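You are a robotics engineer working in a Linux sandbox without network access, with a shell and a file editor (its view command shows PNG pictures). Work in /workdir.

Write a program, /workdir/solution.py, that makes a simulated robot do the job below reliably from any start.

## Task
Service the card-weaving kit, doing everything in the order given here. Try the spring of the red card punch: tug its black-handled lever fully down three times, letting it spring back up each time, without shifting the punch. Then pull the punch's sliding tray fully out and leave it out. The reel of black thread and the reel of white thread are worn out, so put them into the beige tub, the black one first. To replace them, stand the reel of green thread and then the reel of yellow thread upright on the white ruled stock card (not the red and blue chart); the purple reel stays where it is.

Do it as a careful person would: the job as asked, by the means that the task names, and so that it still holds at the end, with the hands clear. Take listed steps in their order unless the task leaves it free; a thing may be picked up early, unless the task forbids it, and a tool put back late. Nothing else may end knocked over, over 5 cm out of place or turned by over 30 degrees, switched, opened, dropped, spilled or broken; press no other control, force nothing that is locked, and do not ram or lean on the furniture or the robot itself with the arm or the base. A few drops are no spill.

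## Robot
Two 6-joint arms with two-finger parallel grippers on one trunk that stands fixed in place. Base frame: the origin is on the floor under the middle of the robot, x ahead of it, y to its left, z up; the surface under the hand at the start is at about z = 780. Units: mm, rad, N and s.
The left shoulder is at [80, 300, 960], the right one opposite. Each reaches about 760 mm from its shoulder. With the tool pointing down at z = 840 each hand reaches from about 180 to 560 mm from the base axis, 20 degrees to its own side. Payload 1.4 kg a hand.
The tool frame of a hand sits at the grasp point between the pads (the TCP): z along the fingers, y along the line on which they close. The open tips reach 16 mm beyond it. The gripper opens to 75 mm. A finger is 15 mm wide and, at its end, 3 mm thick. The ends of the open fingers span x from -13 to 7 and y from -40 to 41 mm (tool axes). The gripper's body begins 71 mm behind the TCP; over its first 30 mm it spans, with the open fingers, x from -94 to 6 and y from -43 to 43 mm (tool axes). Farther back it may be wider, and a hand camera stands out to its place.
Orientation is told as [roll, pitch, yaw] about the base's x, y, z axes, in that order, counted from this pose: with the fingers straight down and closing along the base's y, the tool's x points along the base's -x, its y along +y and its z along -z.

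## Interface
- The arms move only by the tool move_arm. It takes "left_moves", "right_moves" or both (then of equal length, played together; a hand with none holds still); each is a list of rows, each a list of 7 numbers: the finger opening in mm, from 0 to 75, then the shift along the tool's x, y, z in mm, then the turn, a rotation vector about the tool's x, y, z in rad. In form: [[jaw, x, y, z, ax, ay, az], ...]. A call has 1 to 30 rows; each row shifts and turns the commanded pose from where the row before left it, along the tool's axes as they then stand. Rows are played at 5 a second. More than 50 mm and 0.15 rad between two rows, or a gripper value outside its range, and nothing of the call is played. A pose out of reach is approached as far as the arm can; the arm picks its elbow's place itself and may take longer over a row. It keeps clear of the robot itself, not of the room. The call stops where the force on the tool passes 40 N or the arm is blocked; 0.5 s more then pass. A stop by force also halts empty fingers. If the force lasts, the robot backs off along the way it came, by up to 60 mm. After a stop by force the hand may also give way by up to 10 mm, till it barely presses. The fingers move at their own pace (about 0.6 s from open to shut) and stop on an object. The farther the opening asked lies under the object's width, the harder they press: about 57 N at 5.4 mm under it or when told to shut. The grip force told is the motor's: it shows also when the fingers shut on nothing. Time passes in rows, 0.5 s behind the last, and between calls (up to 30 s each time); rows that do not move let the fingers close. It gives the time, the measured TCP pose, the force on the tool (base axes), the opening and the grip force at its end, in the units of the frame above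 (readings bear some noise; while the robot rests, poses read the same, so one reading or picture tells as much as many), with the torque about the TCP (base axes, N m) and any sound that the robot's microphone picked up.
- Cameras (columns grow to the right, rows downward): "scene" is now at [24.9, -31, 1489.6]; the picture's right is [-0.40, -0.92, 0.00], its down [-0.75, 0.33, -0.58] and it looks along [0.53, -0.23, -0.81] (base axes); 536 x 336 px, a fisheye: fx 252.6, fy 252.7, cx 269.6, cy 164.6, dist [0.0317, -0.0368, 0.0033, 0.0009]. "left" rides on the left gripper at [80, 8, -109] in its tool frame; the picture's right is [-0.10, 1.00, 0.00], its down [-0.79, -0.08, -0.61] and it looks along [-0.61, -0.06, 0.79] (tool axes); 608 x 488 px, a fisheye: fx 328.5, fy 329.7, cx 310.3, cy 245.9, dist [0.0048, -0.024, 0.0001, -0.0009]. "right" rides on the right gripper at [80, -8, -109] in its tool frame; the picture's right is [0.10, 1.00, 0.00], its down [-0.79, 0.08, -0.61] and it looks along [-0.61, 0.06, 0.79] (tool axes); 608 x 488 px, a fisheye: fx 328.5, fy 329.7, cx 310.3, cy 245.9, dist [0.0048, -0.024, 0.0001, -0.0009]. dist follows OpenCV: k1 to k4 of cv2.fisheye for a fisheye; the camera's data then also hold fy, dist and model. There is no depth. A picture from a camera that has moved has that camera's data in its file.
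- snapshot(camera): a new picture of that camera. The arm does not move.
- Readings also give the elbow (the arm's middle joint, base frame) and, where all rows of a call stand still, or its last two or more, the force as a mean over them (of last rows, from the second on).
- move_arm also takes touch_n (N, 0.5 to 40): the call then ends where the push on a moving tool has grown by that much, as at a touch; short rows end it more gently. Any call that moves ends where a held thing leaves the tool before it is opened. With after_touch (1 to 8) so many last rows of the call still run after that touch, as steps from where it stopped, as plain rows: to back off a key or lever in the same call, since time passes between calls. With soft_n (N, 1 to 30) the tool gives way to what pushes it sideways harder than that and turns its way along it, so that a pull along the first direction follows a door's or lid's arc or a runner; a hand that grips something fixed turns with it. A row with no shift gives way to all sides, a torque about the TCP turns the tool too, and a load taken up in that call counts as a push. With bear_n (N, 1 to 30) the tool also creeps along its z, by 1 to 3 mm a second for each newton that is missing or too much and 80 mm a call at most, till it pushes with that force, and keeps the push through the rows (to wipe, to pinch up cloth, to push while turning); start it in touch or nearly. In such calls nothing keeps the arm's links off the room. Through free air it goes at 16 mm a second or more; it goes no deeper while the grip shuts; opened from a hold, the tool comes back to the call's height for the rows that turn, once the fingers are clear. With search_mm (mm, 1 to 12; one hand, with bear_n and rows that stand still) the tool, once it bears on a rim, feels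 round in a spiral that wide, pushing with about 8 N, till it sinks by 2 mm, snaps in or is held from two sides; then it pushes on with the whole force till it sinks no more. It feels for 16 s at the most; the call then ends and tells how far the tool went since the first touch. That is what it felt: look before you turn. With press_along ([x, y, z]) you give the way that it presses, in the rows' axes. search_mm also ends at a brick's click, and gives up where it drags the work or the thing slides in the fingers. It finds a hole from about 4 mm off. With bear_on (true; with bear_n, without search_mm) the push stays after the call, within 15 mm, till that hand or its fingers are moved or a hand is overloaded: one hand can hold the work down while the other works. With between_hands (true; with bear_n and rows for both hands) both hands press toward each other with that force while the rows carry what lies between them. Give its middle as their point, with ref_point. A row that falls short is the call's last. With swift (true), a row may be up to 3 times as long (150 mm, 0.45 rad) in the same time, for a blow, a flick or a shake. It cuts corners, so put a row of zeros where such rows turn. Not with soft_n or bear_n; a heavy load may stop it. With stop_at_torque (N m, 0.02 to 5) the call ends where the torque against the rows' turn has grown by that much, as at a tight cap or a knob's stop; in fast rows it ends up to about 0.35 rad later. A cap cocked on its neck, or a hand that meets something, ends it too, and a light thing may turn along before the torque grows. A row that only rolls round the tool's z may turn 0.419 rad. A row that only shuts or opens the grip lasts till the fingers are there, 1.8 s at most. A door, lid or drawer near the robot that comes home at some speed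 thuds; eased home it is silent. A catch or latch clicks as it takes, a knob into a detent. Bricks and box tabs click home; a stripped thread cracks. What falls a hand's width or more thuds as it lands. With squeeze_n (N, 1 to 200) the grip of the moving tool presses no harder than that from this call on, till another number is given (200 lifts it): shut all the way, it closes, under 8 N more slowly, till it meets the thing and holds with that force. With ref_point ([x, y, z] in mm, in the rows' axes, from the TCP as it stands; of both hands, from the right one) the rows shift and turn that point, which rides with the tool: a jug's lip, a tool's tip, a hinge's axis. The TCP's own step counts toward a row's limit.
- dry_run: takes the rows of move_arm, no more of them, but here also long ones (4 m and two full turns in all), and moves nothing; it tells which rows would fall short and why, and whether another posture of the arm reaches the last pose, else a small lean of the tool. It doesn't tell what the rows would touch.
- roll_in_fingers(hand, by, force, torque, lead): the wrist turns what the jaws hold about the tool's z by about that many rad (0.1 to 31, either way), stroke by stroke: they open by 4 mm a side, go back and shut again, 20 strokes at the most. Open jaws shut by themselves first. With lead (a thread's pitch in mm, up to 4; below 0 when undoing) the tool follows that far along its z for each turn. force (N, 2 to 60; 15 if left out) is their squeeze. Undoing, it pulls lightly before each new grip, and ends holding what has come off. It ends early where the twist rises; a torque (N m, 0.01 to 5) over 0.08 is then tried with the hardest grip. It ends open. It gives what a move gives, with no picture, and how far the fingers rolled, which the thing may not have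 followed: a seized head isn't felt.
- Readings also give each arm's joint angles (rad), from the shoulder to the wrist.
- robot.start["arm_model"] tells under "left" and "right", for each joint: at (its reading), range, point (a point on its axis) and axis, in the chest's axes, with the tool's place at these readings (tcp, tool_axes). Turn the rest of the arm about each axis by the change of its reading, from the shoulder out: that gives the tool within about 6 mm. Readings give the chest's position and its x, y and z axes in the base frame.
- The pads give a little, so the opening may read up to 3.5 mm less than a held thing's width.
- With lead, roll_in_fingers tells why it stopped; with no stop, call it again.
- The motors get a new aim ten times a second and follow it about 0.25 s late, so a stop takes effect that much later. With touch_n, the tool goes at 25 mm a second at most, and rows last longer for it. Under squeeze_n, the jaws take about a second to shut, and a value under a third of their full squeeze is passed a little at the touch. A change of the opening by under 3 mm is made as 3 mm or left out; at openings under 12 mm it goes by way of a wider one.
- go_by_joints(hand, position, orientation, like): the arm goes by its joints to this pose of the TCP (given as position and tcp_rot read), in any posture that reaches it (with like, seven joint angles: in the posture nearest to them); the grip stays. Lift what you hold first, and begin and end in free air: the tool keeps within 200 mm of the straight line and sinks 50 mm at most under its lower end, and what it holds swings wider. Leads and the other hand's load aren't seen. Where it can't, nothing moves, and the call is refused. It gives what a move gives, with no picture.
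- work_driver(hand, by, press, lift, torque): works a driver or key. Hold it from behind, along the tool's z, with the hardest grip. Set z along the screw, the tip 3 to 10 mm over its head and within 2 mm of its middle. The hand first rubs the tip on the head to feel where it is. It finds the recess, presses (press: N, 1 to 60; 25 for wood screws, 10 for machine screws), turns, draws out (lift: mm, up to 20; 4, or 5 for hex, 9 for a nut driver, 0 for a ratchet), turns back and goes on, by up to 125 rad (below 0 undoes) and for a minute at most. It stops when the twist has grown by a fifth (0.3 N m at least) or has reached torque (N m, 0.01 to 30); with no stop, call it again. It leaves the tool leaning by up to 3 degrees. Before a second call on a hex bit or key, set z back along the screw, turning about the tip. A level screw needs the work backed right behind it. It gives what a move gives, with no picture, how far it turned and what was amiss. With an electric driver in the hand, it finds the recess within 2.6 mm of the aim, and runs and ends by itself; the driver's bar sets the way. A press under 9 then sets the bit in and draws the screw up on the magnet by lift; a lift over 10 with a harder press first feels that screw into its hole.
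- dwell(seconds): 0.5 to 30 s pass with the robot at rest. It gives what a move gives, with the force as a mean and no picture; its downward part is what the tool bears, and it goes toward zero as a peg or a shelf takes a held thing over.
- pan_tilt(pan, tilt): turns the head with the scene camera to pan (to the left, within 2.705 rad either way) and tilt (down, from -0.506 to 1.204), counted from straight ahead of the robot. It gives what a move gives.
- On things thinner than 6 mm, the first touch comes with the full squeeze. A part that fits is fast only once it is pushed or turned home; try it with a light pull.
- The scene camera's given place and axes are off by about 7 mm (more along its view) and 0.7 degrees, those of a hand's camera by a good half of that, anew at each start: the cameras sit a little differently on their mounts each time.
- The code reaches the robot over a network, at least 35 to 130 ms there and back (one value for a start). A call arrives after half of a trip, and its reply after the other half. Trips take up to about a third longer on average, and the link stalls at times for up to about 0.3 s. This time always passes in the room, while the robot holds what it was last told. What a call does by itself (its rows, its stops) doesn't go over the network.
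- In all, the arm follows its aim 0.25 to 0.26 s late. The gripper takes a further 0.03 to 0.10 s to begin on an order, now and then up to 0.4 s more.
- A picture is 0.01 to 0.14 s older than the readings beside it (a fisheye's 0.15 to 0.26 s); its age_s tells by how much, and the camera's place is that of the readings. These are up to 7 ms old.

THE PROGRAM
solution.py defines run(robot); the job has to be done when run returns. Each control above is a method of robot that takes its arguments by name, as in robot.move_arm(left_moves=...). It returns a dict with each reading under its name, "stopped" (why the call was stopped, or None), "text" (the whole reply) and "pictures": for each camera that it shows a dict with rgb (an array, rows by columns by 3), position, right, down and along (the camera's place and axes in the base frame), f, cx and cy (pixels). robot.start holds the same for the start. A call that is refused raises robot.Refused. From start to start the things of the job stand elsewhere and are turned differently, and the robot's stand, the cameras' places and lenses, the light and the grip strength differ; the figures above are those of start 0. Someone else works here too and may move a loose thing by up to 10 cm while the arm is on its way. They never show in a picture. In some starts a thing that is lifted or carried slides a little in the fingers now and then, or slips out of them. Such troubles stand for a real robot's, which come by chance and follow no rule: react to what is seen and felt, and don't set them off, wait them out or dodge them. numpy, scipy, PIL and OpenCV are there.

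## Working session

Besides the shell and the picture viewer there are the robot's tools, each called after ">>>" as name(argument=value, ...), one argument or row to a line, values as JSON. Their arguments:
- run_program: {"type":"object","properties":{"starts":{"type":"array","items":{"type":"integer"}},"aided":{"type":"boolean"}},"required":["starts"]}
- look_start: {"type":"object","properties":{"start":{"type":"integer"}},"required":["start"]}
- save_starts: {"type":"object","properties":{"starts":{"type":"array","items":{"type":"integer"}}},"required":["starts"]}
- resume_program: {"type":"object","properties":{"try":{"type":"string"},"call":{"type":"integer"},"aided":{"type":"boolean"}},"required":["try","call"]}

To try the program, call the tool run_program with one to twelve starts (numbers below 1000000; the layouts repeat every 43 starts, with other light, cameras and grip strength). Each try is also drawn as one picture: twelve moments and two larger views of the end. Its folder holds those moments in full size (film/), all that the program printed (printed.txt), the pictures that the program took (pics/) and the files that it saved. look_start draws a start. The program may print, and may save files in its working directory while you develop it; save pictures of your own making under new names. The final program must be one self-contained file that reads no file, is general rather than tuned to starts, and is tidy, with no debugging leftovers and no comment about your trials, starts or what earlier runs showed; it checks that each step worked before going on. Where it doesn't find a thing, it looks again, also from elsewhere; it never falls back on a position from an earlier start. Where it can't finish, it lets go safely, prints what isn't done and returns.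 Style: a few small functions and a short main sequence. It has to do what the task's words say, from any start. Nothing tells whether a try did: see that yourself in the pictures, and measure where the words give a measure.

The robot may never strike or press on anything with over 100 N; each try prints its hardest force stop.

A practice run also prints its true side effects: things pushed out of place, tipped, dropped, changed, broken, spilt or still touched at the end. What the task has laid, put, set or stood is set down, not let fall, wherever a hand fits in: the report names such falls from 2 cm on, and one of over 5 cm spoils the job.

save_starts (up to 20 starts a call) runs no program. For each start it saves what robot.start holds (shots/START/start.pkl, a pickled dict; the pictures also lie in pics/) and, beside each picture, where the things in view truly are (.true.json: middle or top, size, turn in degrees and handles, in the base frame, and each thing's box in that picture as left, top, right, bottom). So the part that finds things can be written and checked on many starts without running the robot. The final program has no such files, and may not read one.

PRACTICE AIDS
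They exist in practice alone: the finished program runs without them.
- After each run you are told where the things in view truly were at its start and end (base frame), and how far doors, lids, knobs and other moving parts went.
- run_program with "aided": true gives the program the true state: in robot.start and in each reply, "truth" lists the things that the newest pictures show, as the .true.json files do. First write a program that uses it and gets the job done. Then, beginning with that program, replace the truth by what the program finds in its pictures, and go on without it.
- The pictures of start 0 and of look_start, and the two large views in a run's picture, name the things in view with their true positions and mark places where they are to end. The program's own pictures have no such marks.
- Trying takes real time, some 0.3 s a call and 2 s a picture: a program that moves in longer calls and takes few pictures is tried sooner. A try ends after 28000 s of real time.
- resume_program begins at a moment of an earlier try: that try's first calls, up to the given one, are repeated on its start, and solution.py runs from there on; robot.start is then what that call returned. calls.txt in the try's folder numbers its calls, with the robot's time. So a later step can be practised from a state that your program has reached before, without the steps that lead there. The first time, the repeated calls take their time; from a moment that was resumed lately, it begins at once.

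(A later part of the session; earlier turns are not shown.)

View /workdir/tmp/a.png

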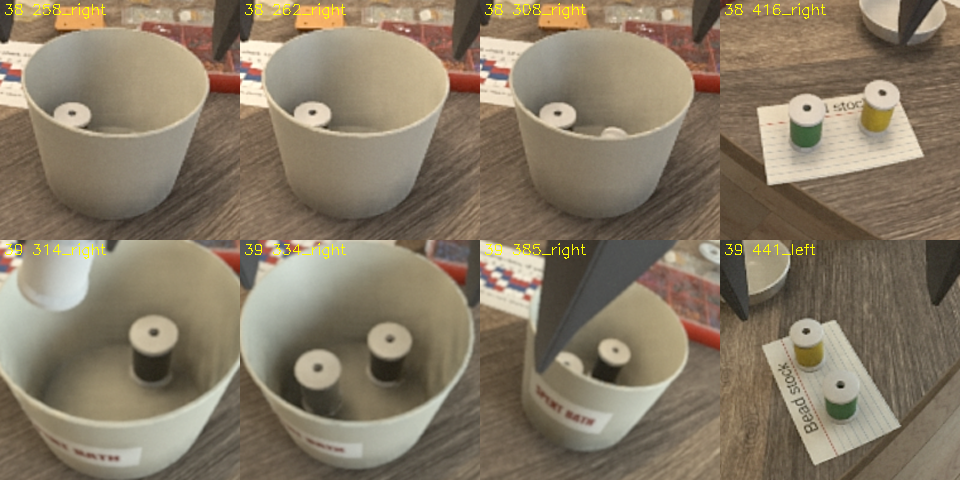

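```bash
cd /workdir && python3 - <<'E'
import cv2,glob,numpy as np
a=cv2.imread('tmp/a.png')
c=[a[0:240,240:480],a[0:240,480:720],a[240:480,240:480]]
cv2.imwrite('tmp/b.png',np.hstack([cv2.resize(x,None,fx=2,fy=2,interpolation=cv2.INTER_CUBIC) for x in c]))
E
ls runs | tail -8; ls runs/$(ls runs | grep start38 | tail -1)
```

```text
070_start77
070_start79
070_start80
071_start38
071_start39
071_start40
071_start41
071_start42
calls.txt
film
film.png
pics
printed.txt
solution.py
```

View /workdir/tmp/b.png

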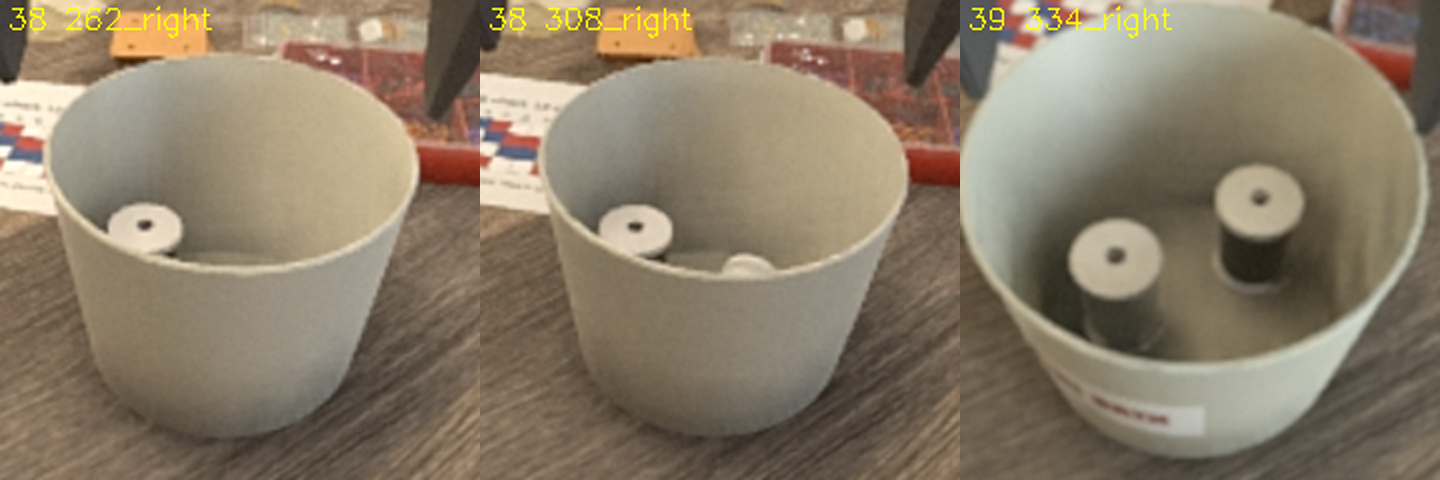

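>>> run_program(
  starts=[1301,2417,3539,4663,5779],
)

```text
start 1301: the program ran to its end; ended at 670 s after 364 calls; force stops 0; side effects: none; picture: runs/072_start1301/film.png
truly, at the start (base frame, mm): card punch lever middle [717.0, 110.0, 932.0], turned to -0.0 degrees (shut 0.0, open 36.0); card punch tray middle [709.0, 110.0, 801.0], slid to 0.0 (shut 0.0, open 120.0); thread spool middle [640.0, -104.0, 805.0], turned -90.0 degrees; waste tub middle [658.0, -346.0, 828.0], turned -81.0 degrees; thread spool middle [640.0, -136.0, 805.0], turned -90.0 degrees; thread spool middle [489.0, 4.0, 801.0], turned 58.0 degrees; pasteboard stock card middle [499.0, -119.0, 780.0], turned -73.0 degrees; thread spool middle [502.0, -295.0, 801.0], turned 131.0 degrees; thread spool middle [530.0, -420.0, 801.0], turned -90.0 degrees; ink pad middle [520.0, 500.0, 788.0], turned -90.0 degrees; sponge middle [650.0, 350.0, 796.0]; bead dish middle [640.0, -120.0, 796.0], turned -90.0 degrees; rubber stamp middle [680.0, 520.0, 819.0], turned -90.0 degrees; card punch middle [680.0, 110.0, 827.0], turned -90.0 degrees; threading chart middle [783.0, -230.0, 780.0], its own corners [[727.0, -140.0, 780.0], [721.0, -315.0, 780.0], [839.0, -320.0, 780.0], [845.0, -144.0, 780.0]], 100% lying open; green card blank middle [790.0, 425.0, 780.0], turned -95.0 degrees
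truly, at the end (base frame, mm): card punch lever middle [717.0, 110.0, 932.0], turned to -0.0 degrees (shut 0.0, open 36.0); card punch tray middle [589.0, 110.0, 801.0], slid to 120.0 (shut 0.0, open 120.0); thread spool middle [685.0, -356.0, 805.0], turned -176.0 degrees; waste tub middle [658.0, -345.0, 828.0], turned -81.0 degrees; thread spool middle [510.0, -147.0, 802.0], turned 38.0 degrees; pasteboard stock card middle [499.0, -119.0, 780.0], turned -73.0 degrees; thread spool middle [491.0, -87.0, 802.0], turned 165.0 degrees; thread spool middle [530.0, -420.0, 801.0], turned -90.0 degrees; ink pad middle [520.0, 500.0, 788.0], turned -90.0 degrees; sponge middle [650.0, 350.0, 796.0]; rubber stamp middle [680.0, 520.0, 819.0], turned -90.0 degrees
truly, parts that move: card punch lever turns from 0 (shut) to 36 (open) degrees: -0 at the start, -0 to 29.4 on the way, -0 at the end; card punch tray slides from 0 (shut) to 120 (open) mm: 0 at the start, 0 to 120 on the way, 120 at the end; card punch ram slides from 0 (shut) to 10 (open) mm: -0 at the start, -0 to 8 on the way, -0 at the end; bead box lid turns from 0 (shut) to 170 (open) degrees: -0 at the start, -0 to -0 on the way, -0 at the end

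start 2417: the program ran to its end; ended at 647 s after 361 calls; force stops 0; side effects: none; picture: runs/072_start2417/film.png
truly, at the start (base frame, mm): card punch lever middle [667.0, 60.0, 932.0], turned to -0.0 degrees (shut 0.0, open 36.0); card punch tray middle [659.0, 60.0, 801.0], slid to 0.0 (shut 0.0, open 120.0); thread spool middle [590.0, -154.0, 805.0], turned -90.0 degrees; waste tub middle [605.0, -381.0, 828.0], turned -19.0 degrees; thread spool middle [590.0, -186.0, 805.0], turned -90.0 degrees; thread spool middle [431.0, 98.0, 801.0], turned -32.0 degrees; pasteboard stock card middle [408.0, -107.0, 780.0], turned 95.0 degrees; thread spool middle [392.0, -280.0, 801.0], turned -52.0 degrees; ink pad middle [470.0, 450.0, 788.0], turned -90.0 degrees; thread spool middle [480.0, -470.0, 801.0], turned -90.0 degrees; sponge middle [600.0, 300.0, 796.0]; bead dish middle [590.0, -170.0, 796.0], turned -90.0 degrees; rubber stamp middle [630.0, 470.0, 819.0], turned -90.0 degrees; threading chart middle [733.0, -280.0, 780.0], its own corners [[677.0, -190.0, 780.0], [671.0, -365.0, 780.0], [789.0, -370.0, 780.0], [795.0, -194.0, 780.0]], 100% lying open; green card blank middle [740.0, 375.0, 780.0], turned -95.0 degrees; card punch middle [630.0, 60.0, 827.0], turned -90.0 degrees
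truly, at the end (base frame, mm): card punch lever middle [667.0, 60.0, 932.0], turned to -0.0 degrees (shut 0.0, open 36.0); card punch tray middle [539.0, 60.0, 801.0], slid to 120.0 (shut 0.0, open 120.0); thread spool middle [628.0, -400.0, 805.0], turned 156.0 degrees; waste tub middle [605.0, -381.0, 828.0], turned -19.0 degrees; thread spool middle [407.0, -80.0, 802.0], turned -52.0 degrees; pasteboard stock card middle [408.0, -107.0, 780.0], turned 95.0 degrees; thread spool middle [413.0, -134.0, 802.0], turned -32.0 degrees; ink pad middle [470.0, 450.0, 788.0], turned -90.0 degrees; thread spool middle [480.0, -470.0, 801.0], turned -90.0 degrees; sponge middle [600.0, 300.0, 796.0]; rubber stamp middle [630.0, 470.0, 819.0], turned -90.0 degrees; bead dish middle [590.0, -170.0, 796.0], turned -90.0 degrees
truly, parts that move: card punch lever turns from 0 (shut) to 36 (open) degrees: -0 at the start, -0 to 29.4 on the way, -0 at the end; card punch tray slides from 0 (shut) to 120 (open) mm: 0 at the start, 0 to 120 on the way, 120 at the end; card punch ram slides from 0 (shut) to 10 (open) mm: -0 at the start, -0 to 8 on the way, -0 at the end; bead box lid turns from 0 (shut) to 170 (open) degrees: -0 at the start, -0 to -0 on the way, -0 at the end

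start 3539: the program ran to its end; ended at 658 s after 366 calls; force stops 0; side effects: none; picture: runs/072_start3539/film.png
truly, at the start (base frame, mm): card punch lever middle [717.0, 60.0, 932.0], turned to -0.0 degrees (shut 0.0, open 36.0); card punch tray middle [709.0, 60.0, 801.0], slid to 0.0 (shut 0.0, open 120.0); thread spool middle [640.0, -154.0, 805.0], turned -90.0 degrees; waste tub middle [673.0, -371.0, 828.0], turned -16.0 degrees; thread spool middle [640.0, -186.0, 805.0], turned -90.0 degrees; thread spool middle [603.0, -67.0, 801.0], turned 89.0 degrees; pasteboard stock card middle [489.0, -103.0, 780.0], turned -178.0 degrees; thread spool middle [487.0, -415.0, 801.0], turned -141.0 degrees; ink pad middle [520.0, 450.0, 788.0], turned -90.0 degrees; thread spool middle [530.0, -470.0, 801.0], turned -90.0 degrees; sponge middle [650.0, 300.0, 796.0]; bead dish middle [640.0, -170.0, 796.0], turned -90.0 degrees; rubber stamp middle [680.0, 470.0, 819.0], turned -90.0 degrees; threading chart middle [783.0, -280.0, 780.0], its own corners [[727.0, -190.0, 780.0], [721.0, -365.0, 780.0], [839.0, -370.0, 780.0], [845.0, -194.0, 780.0]], 100% lying open; card punch middle [680.0, 60.0, 827.0], turned -90.0 degrees; green card blank middle [790.0, 375.0, 780.0], turned -95.0 degrees
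truly, at the end (base frame, mm): card punch lever middle [717.0, 60.0, 932.0], turned to -0.0 degrees (shut 0.0, open 36.0); card punch tray middle [589.0, 60.0, 801.0], slid to 120.0 (shut 0.0, open 120.0); waste tub middle [673.0, -371.0, 828.0], turned -16.0 degrees; thread spool middle [462.0, -103.0, 802.0], turned 98.0 degrees; pasteboard stock card middle [489.0, -103.0, 780.0], turned -178.0 degrees; thread spool middle [523.0, -101.0, 802.0], turned -101.0 degrees; ink pad middle [520.0, 450.0, 788.0], turned -90.0 degrees; thread spool middle [530.0, -470.0, 801.0], turned -90.0 degrees; sponge middle [650.0, 300.0, 796.0]; rubber stamp middle [680.0, 470.0, 819.0], turned -90.0 degrees
truly, parts that move: card punch lever turns from 0 (shut) to 36 (open) degrees: -0 at the start, -0 to 29.4 on the way, -0 at the end; card punch tray slides from 0 (shut) to 120 (open) mm: 0 at the start, 0 to 120 on the way, 120 at the end; bead box lid turns from 0 (shut) to 170 (open) degrees: -0 at the start, -0 to -0 on the way, -0 at the end; card punch ram slides from 0 (shut) to 10 (open) mm: -0 at the start, -0 to 8 on the way, -0 at the end

start 4663: the program ran to its end; ended at 646 s after 371 calls; force stops 0; side effects: none; picture: runs/072_start4663/film.png
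truly, at the start (base frame, mm): card punch lever middle [567.0, 260.0, 932.0], turned to -0.0 degrees (shut 0.0, open 36.0); card punch tray middle [559.0, 260.0, 801.0], slid to 0.0 (shut 0.0, open 120.0); thread spool middle [490.0, 46.0, 805.0], turned -90.0 degrees; waste tub middle [518.0, -270.0, 828.0], turned -146.0 degrees; thread spool middle [490.0, 14.0, 805.0], turned -90.0 degrees; thread spool middle [300.0, 142.0, 801.0], turned 57.0 degrees; pasteboard stock card middle [345.0, 58.0, 780.0], turned 166.0 degrees; thread spool middle [381.0, -97.0, 801.0], turned -25.0 degrees; thread spool middle [380.0, -270.0, 801.0], turned -90.0 degrees; card punch middle [530.0, 260.0, 827.0], turned -90.0 degrees; card punch ram middle [629.0, 260.0, 839.0], slid to -0.0 (shut 0.0, open 10.0); sponge middle [500.0, 500.0, 796.0]; bead box lid middle [671.0, -277.0, 805.0], turned to -0.0 degrees (shut 0.0, open 170.0); red bead box middle [671.0, -280.0, 792.0], turned -91.0 degrees; bead dish middle [490.0, 30.0, 796.0], turned -90.0 degrees; threading chart middle [633.0, -80.0, 780.0], its own corners [[577.0, 10.0, 780.0], [571.0, -165.0, 780.0], [689.0, -170.0, 780.0], [695.0, 6.0, 780.0]], 100% lying open
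truly, at the end (base frame, mm): card punch lever middle [567.0, 260.0, 932.0], turned to -0.0 degrees (shut 0.0, open 36.0); card punch tray middle [439.0, 260.0, 801.0], slid to 120.0 (shut 0.0, open 120.0); thread spool middle [542.0, -290.0, 805.0], turned 139.0 degrees; waste tub middle [518.0, -270.0, 828.0], turned -146.0 degrees; thread spool middle [524.0, -242.0, 805.0], turned -129.0 degrees; thread spool middle [316.0, 64.0, 802.0], turned 47.0 degrees; pasteboard stock card middle [345.0, 58.0, 780.0], turned 166.0 degrees; thread spool middle [374.0, 55.0, 802.0], turned -5.0 degrees; thread spool middle [380.0, -270.0, 801.0], turned -90.0 degrees; blue card blank middle [460.0, 260.0, 800.0], turned -90.0 degrees; sponge middle [500.0, 500.0, 796.0]; ink pad middle [370.0, 650.0, 788.0], turned -90.0 degrees; card punch middle [530.0, 260.0, 827.0], turned -90.0 degrees; card punch ram middle [629.0, 260.0, 839.0], slid to -0.0 (shut 0.0, open 10.0); rubber stamp middle [530.0, 670.0, 819.0], turned -90.0 degrees; green card blank middle [640.0, 575.0, 780.0], turned -95.0 degrees
truly, parts that move: card punch lever turns from 0 (shut) to 36 (open) degrees: -0 at the start, -0 to 29.4 on the way, -0 at the end; card punch tray slides from 0 (shut) to 120 (open) mm: 0 at the start, 0 to 120 on the way, 120 at the end; card punch ram slides from 0 (shut) to 10 (open) mm: -0 at the start, -0 to 8 on the way, -0 at the end; bead box lid turns from 0 (shut) to 170 (open) degrees: -0 at the start, -0 to -0 on the way, -0 at the end

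start 5779: the program ran to its end; ended at 680 s after 366 calls; force stops 0; side effects: none; picture: runs/072_start5779/film.png
truly, at the start (base frame, mm): card punch lever middle [667.0, 260.0, 932.0], turned to -0.0 degrees (shut 0.0, open 36.0); card punch tray middle [659.0, 260.0, 801.0], slid to 0.0 (shut 0.0, open 120.0); thread spool middle [590.0, 46.0, 805.0], turned -90.0 degrees; waste tub middle [597.0, -177.0, 828.0], turned -99.0 degrees; thread spool middle [590.0, 14.0, 805.0], turned -90.0 degrees; thread spool middle [408.0, 256.0, 801.0], turned -8.0 degrees; pasteboard stock card middle [432.0, 65.0, 780.0], turned -74.0 degrees; thread spool middle [495.0, -175.0, 801.0], turned 8.0 degrees; thread spool middle [480.0, -270.0, 801.0], turned -90.0 degrees; card punch middle [630.0, 260.0, 827.0], turned -90.0 degrees; sponge middle [600.0, 500.0, 796.0]; card punch ram middle [729.0, 260.0, 839.0], slid to -0.0 (shut 0.0, open 10.0); bead dish middle [590.0, 30.0, 796.0], turned -90.0 degrees; ink pad middle [470.0, 650.0, 788.0], turned -90.0 degrees; bead box lid middle [771.0, -277.0, 805.0], turned to -0.0 degrees (shut 0.0, open 170.0); red bead box middle [771.0, -280.0, 792.0], turned -91.0 degrees
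truly, at the end (base frame, mm): card punch lever middle [667.0, 260.0, 932.0], turned to -0.0 degrees (shut 0.0, open 36.0); card punch tray middle [539.0, 260.0, 801.0], slid to 120.0 (shut 0.0, open 120.0); thread spool middle [630.0, -181.0, 805.0], turned 157.0 degrees; waste tub middle [597.0, -177.0, 828.0], turned -99.0 degrees; thread spool middle [612.0, -147.0, 805.0], turned 179.0 degrees; thread spool middle [424.0, 91.0, 802.0], turned -28.0 degrees; pasteboard stock card middle [432.0, 65.0, 780.0], turned -74.0 degrees; thread spool middle [447.0, 43.0, 802.0], turned 28.0 degrees; thread spool middle [480.0, -270.0, 801.0], turned -90.0 degrees; ink pad middle [470.0, 650.0, 788.0], turned -90.0 degrees; blue card blank middle [560.0, 260.0, 800.0], turned -90.0 degrees; sponge middle [600.0, 500.0, 796.0]; card punch middle [630.0, 260.0, 827.0], turned -90.0 degrees
truly, parts that move: card punch lever turns from 0 (shut) to 36 (open) degrees: -0 at the start, -0 to 29.4 on the way, -0 at the end; card punch tray slides from 0 (shut) to 120 (open) mm: 0 at the start, 0 to 120 on the way, 120 at the end; card punch ram slides from 0 (shut) to 10 (open) mm: -0 at the start, -0 to 8 on the way, -0 at the end; bead box lid turns from 0 (shut) to 170 (open) degrees: -0 at the start, -0 to -0 on the way, -0 at the end
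```

```bash
cd /workdir && for s in 1301 2417 3539 4663 5779; do echo "== $s"; cat runs/072_start$s/printed.txt; done; python3 dev/endcheck.py 1301:658,-345:499,-119 2417:605,-381:408,-107 3539:673,-371:489,-103 4663:518,-270:345,58 5779:597,-177:432,65; md5sum solution.py runs/072_start1301/solution.py
```

```text
== 1301
== 2417
== 3539
== 4663
== 5779
82293d63fcf48dcf5740ac7f63ec3c4a  solution.py
82293d63fcf48dcf5740ac7f63ec3c4a  runs/072_start1301/solution.py
```

View /workdir/tmp/a.png

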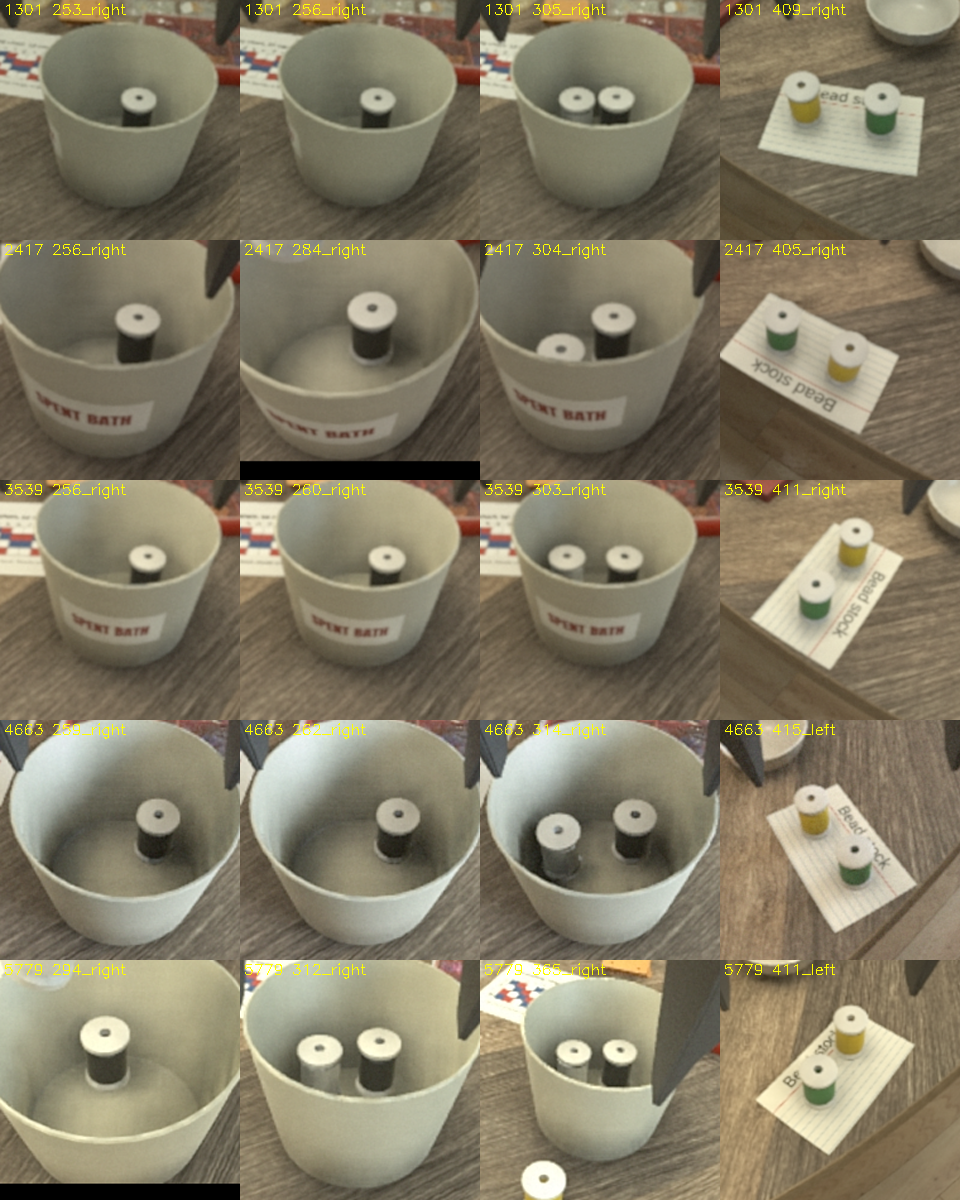

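```bash
cd /workdir && grep -n "^import\|^from" solution.py; echo ---; grep -n -i "open(\|imread\|imwrite\|pickle\|truth\|np\.load\|np\.save\|debug\|todo\|trial\|aided" solution.py; echo ---; grep -n "print(" solution.py; echo ---; sed -n '/^def run(/,$p' solution.py; python3 -m pyflakes solution.py 2>&1 | head
```

```text
6:import contextlib
7:import copy
8:import itertools
10:import cv2
11:import numpy as np
12:from scipy.spatial.transform import Rotation
---
---
1479:            print(trouble)
1518:        print(f"Stopped: {trouble}. Not done: {', '.join(step[0] for step in left)}.")
---
def run(robot):
    bench, left = Bench(robot), list(STEPS)
    try:
        bench.explore()
        while left:
            retry(bench, *left[0][1:])
            left.pop(0)
    except (Failed, robot.Refused) as trouble:
        print(f"Stopped: {trouble}. Not done: {', '.join(step[0] for step in left)}.")
    with contextlib.suppress(Failed, robot.Refused):
        retry(bench, clear_hands)
python3.13: No module named pyflakes
```

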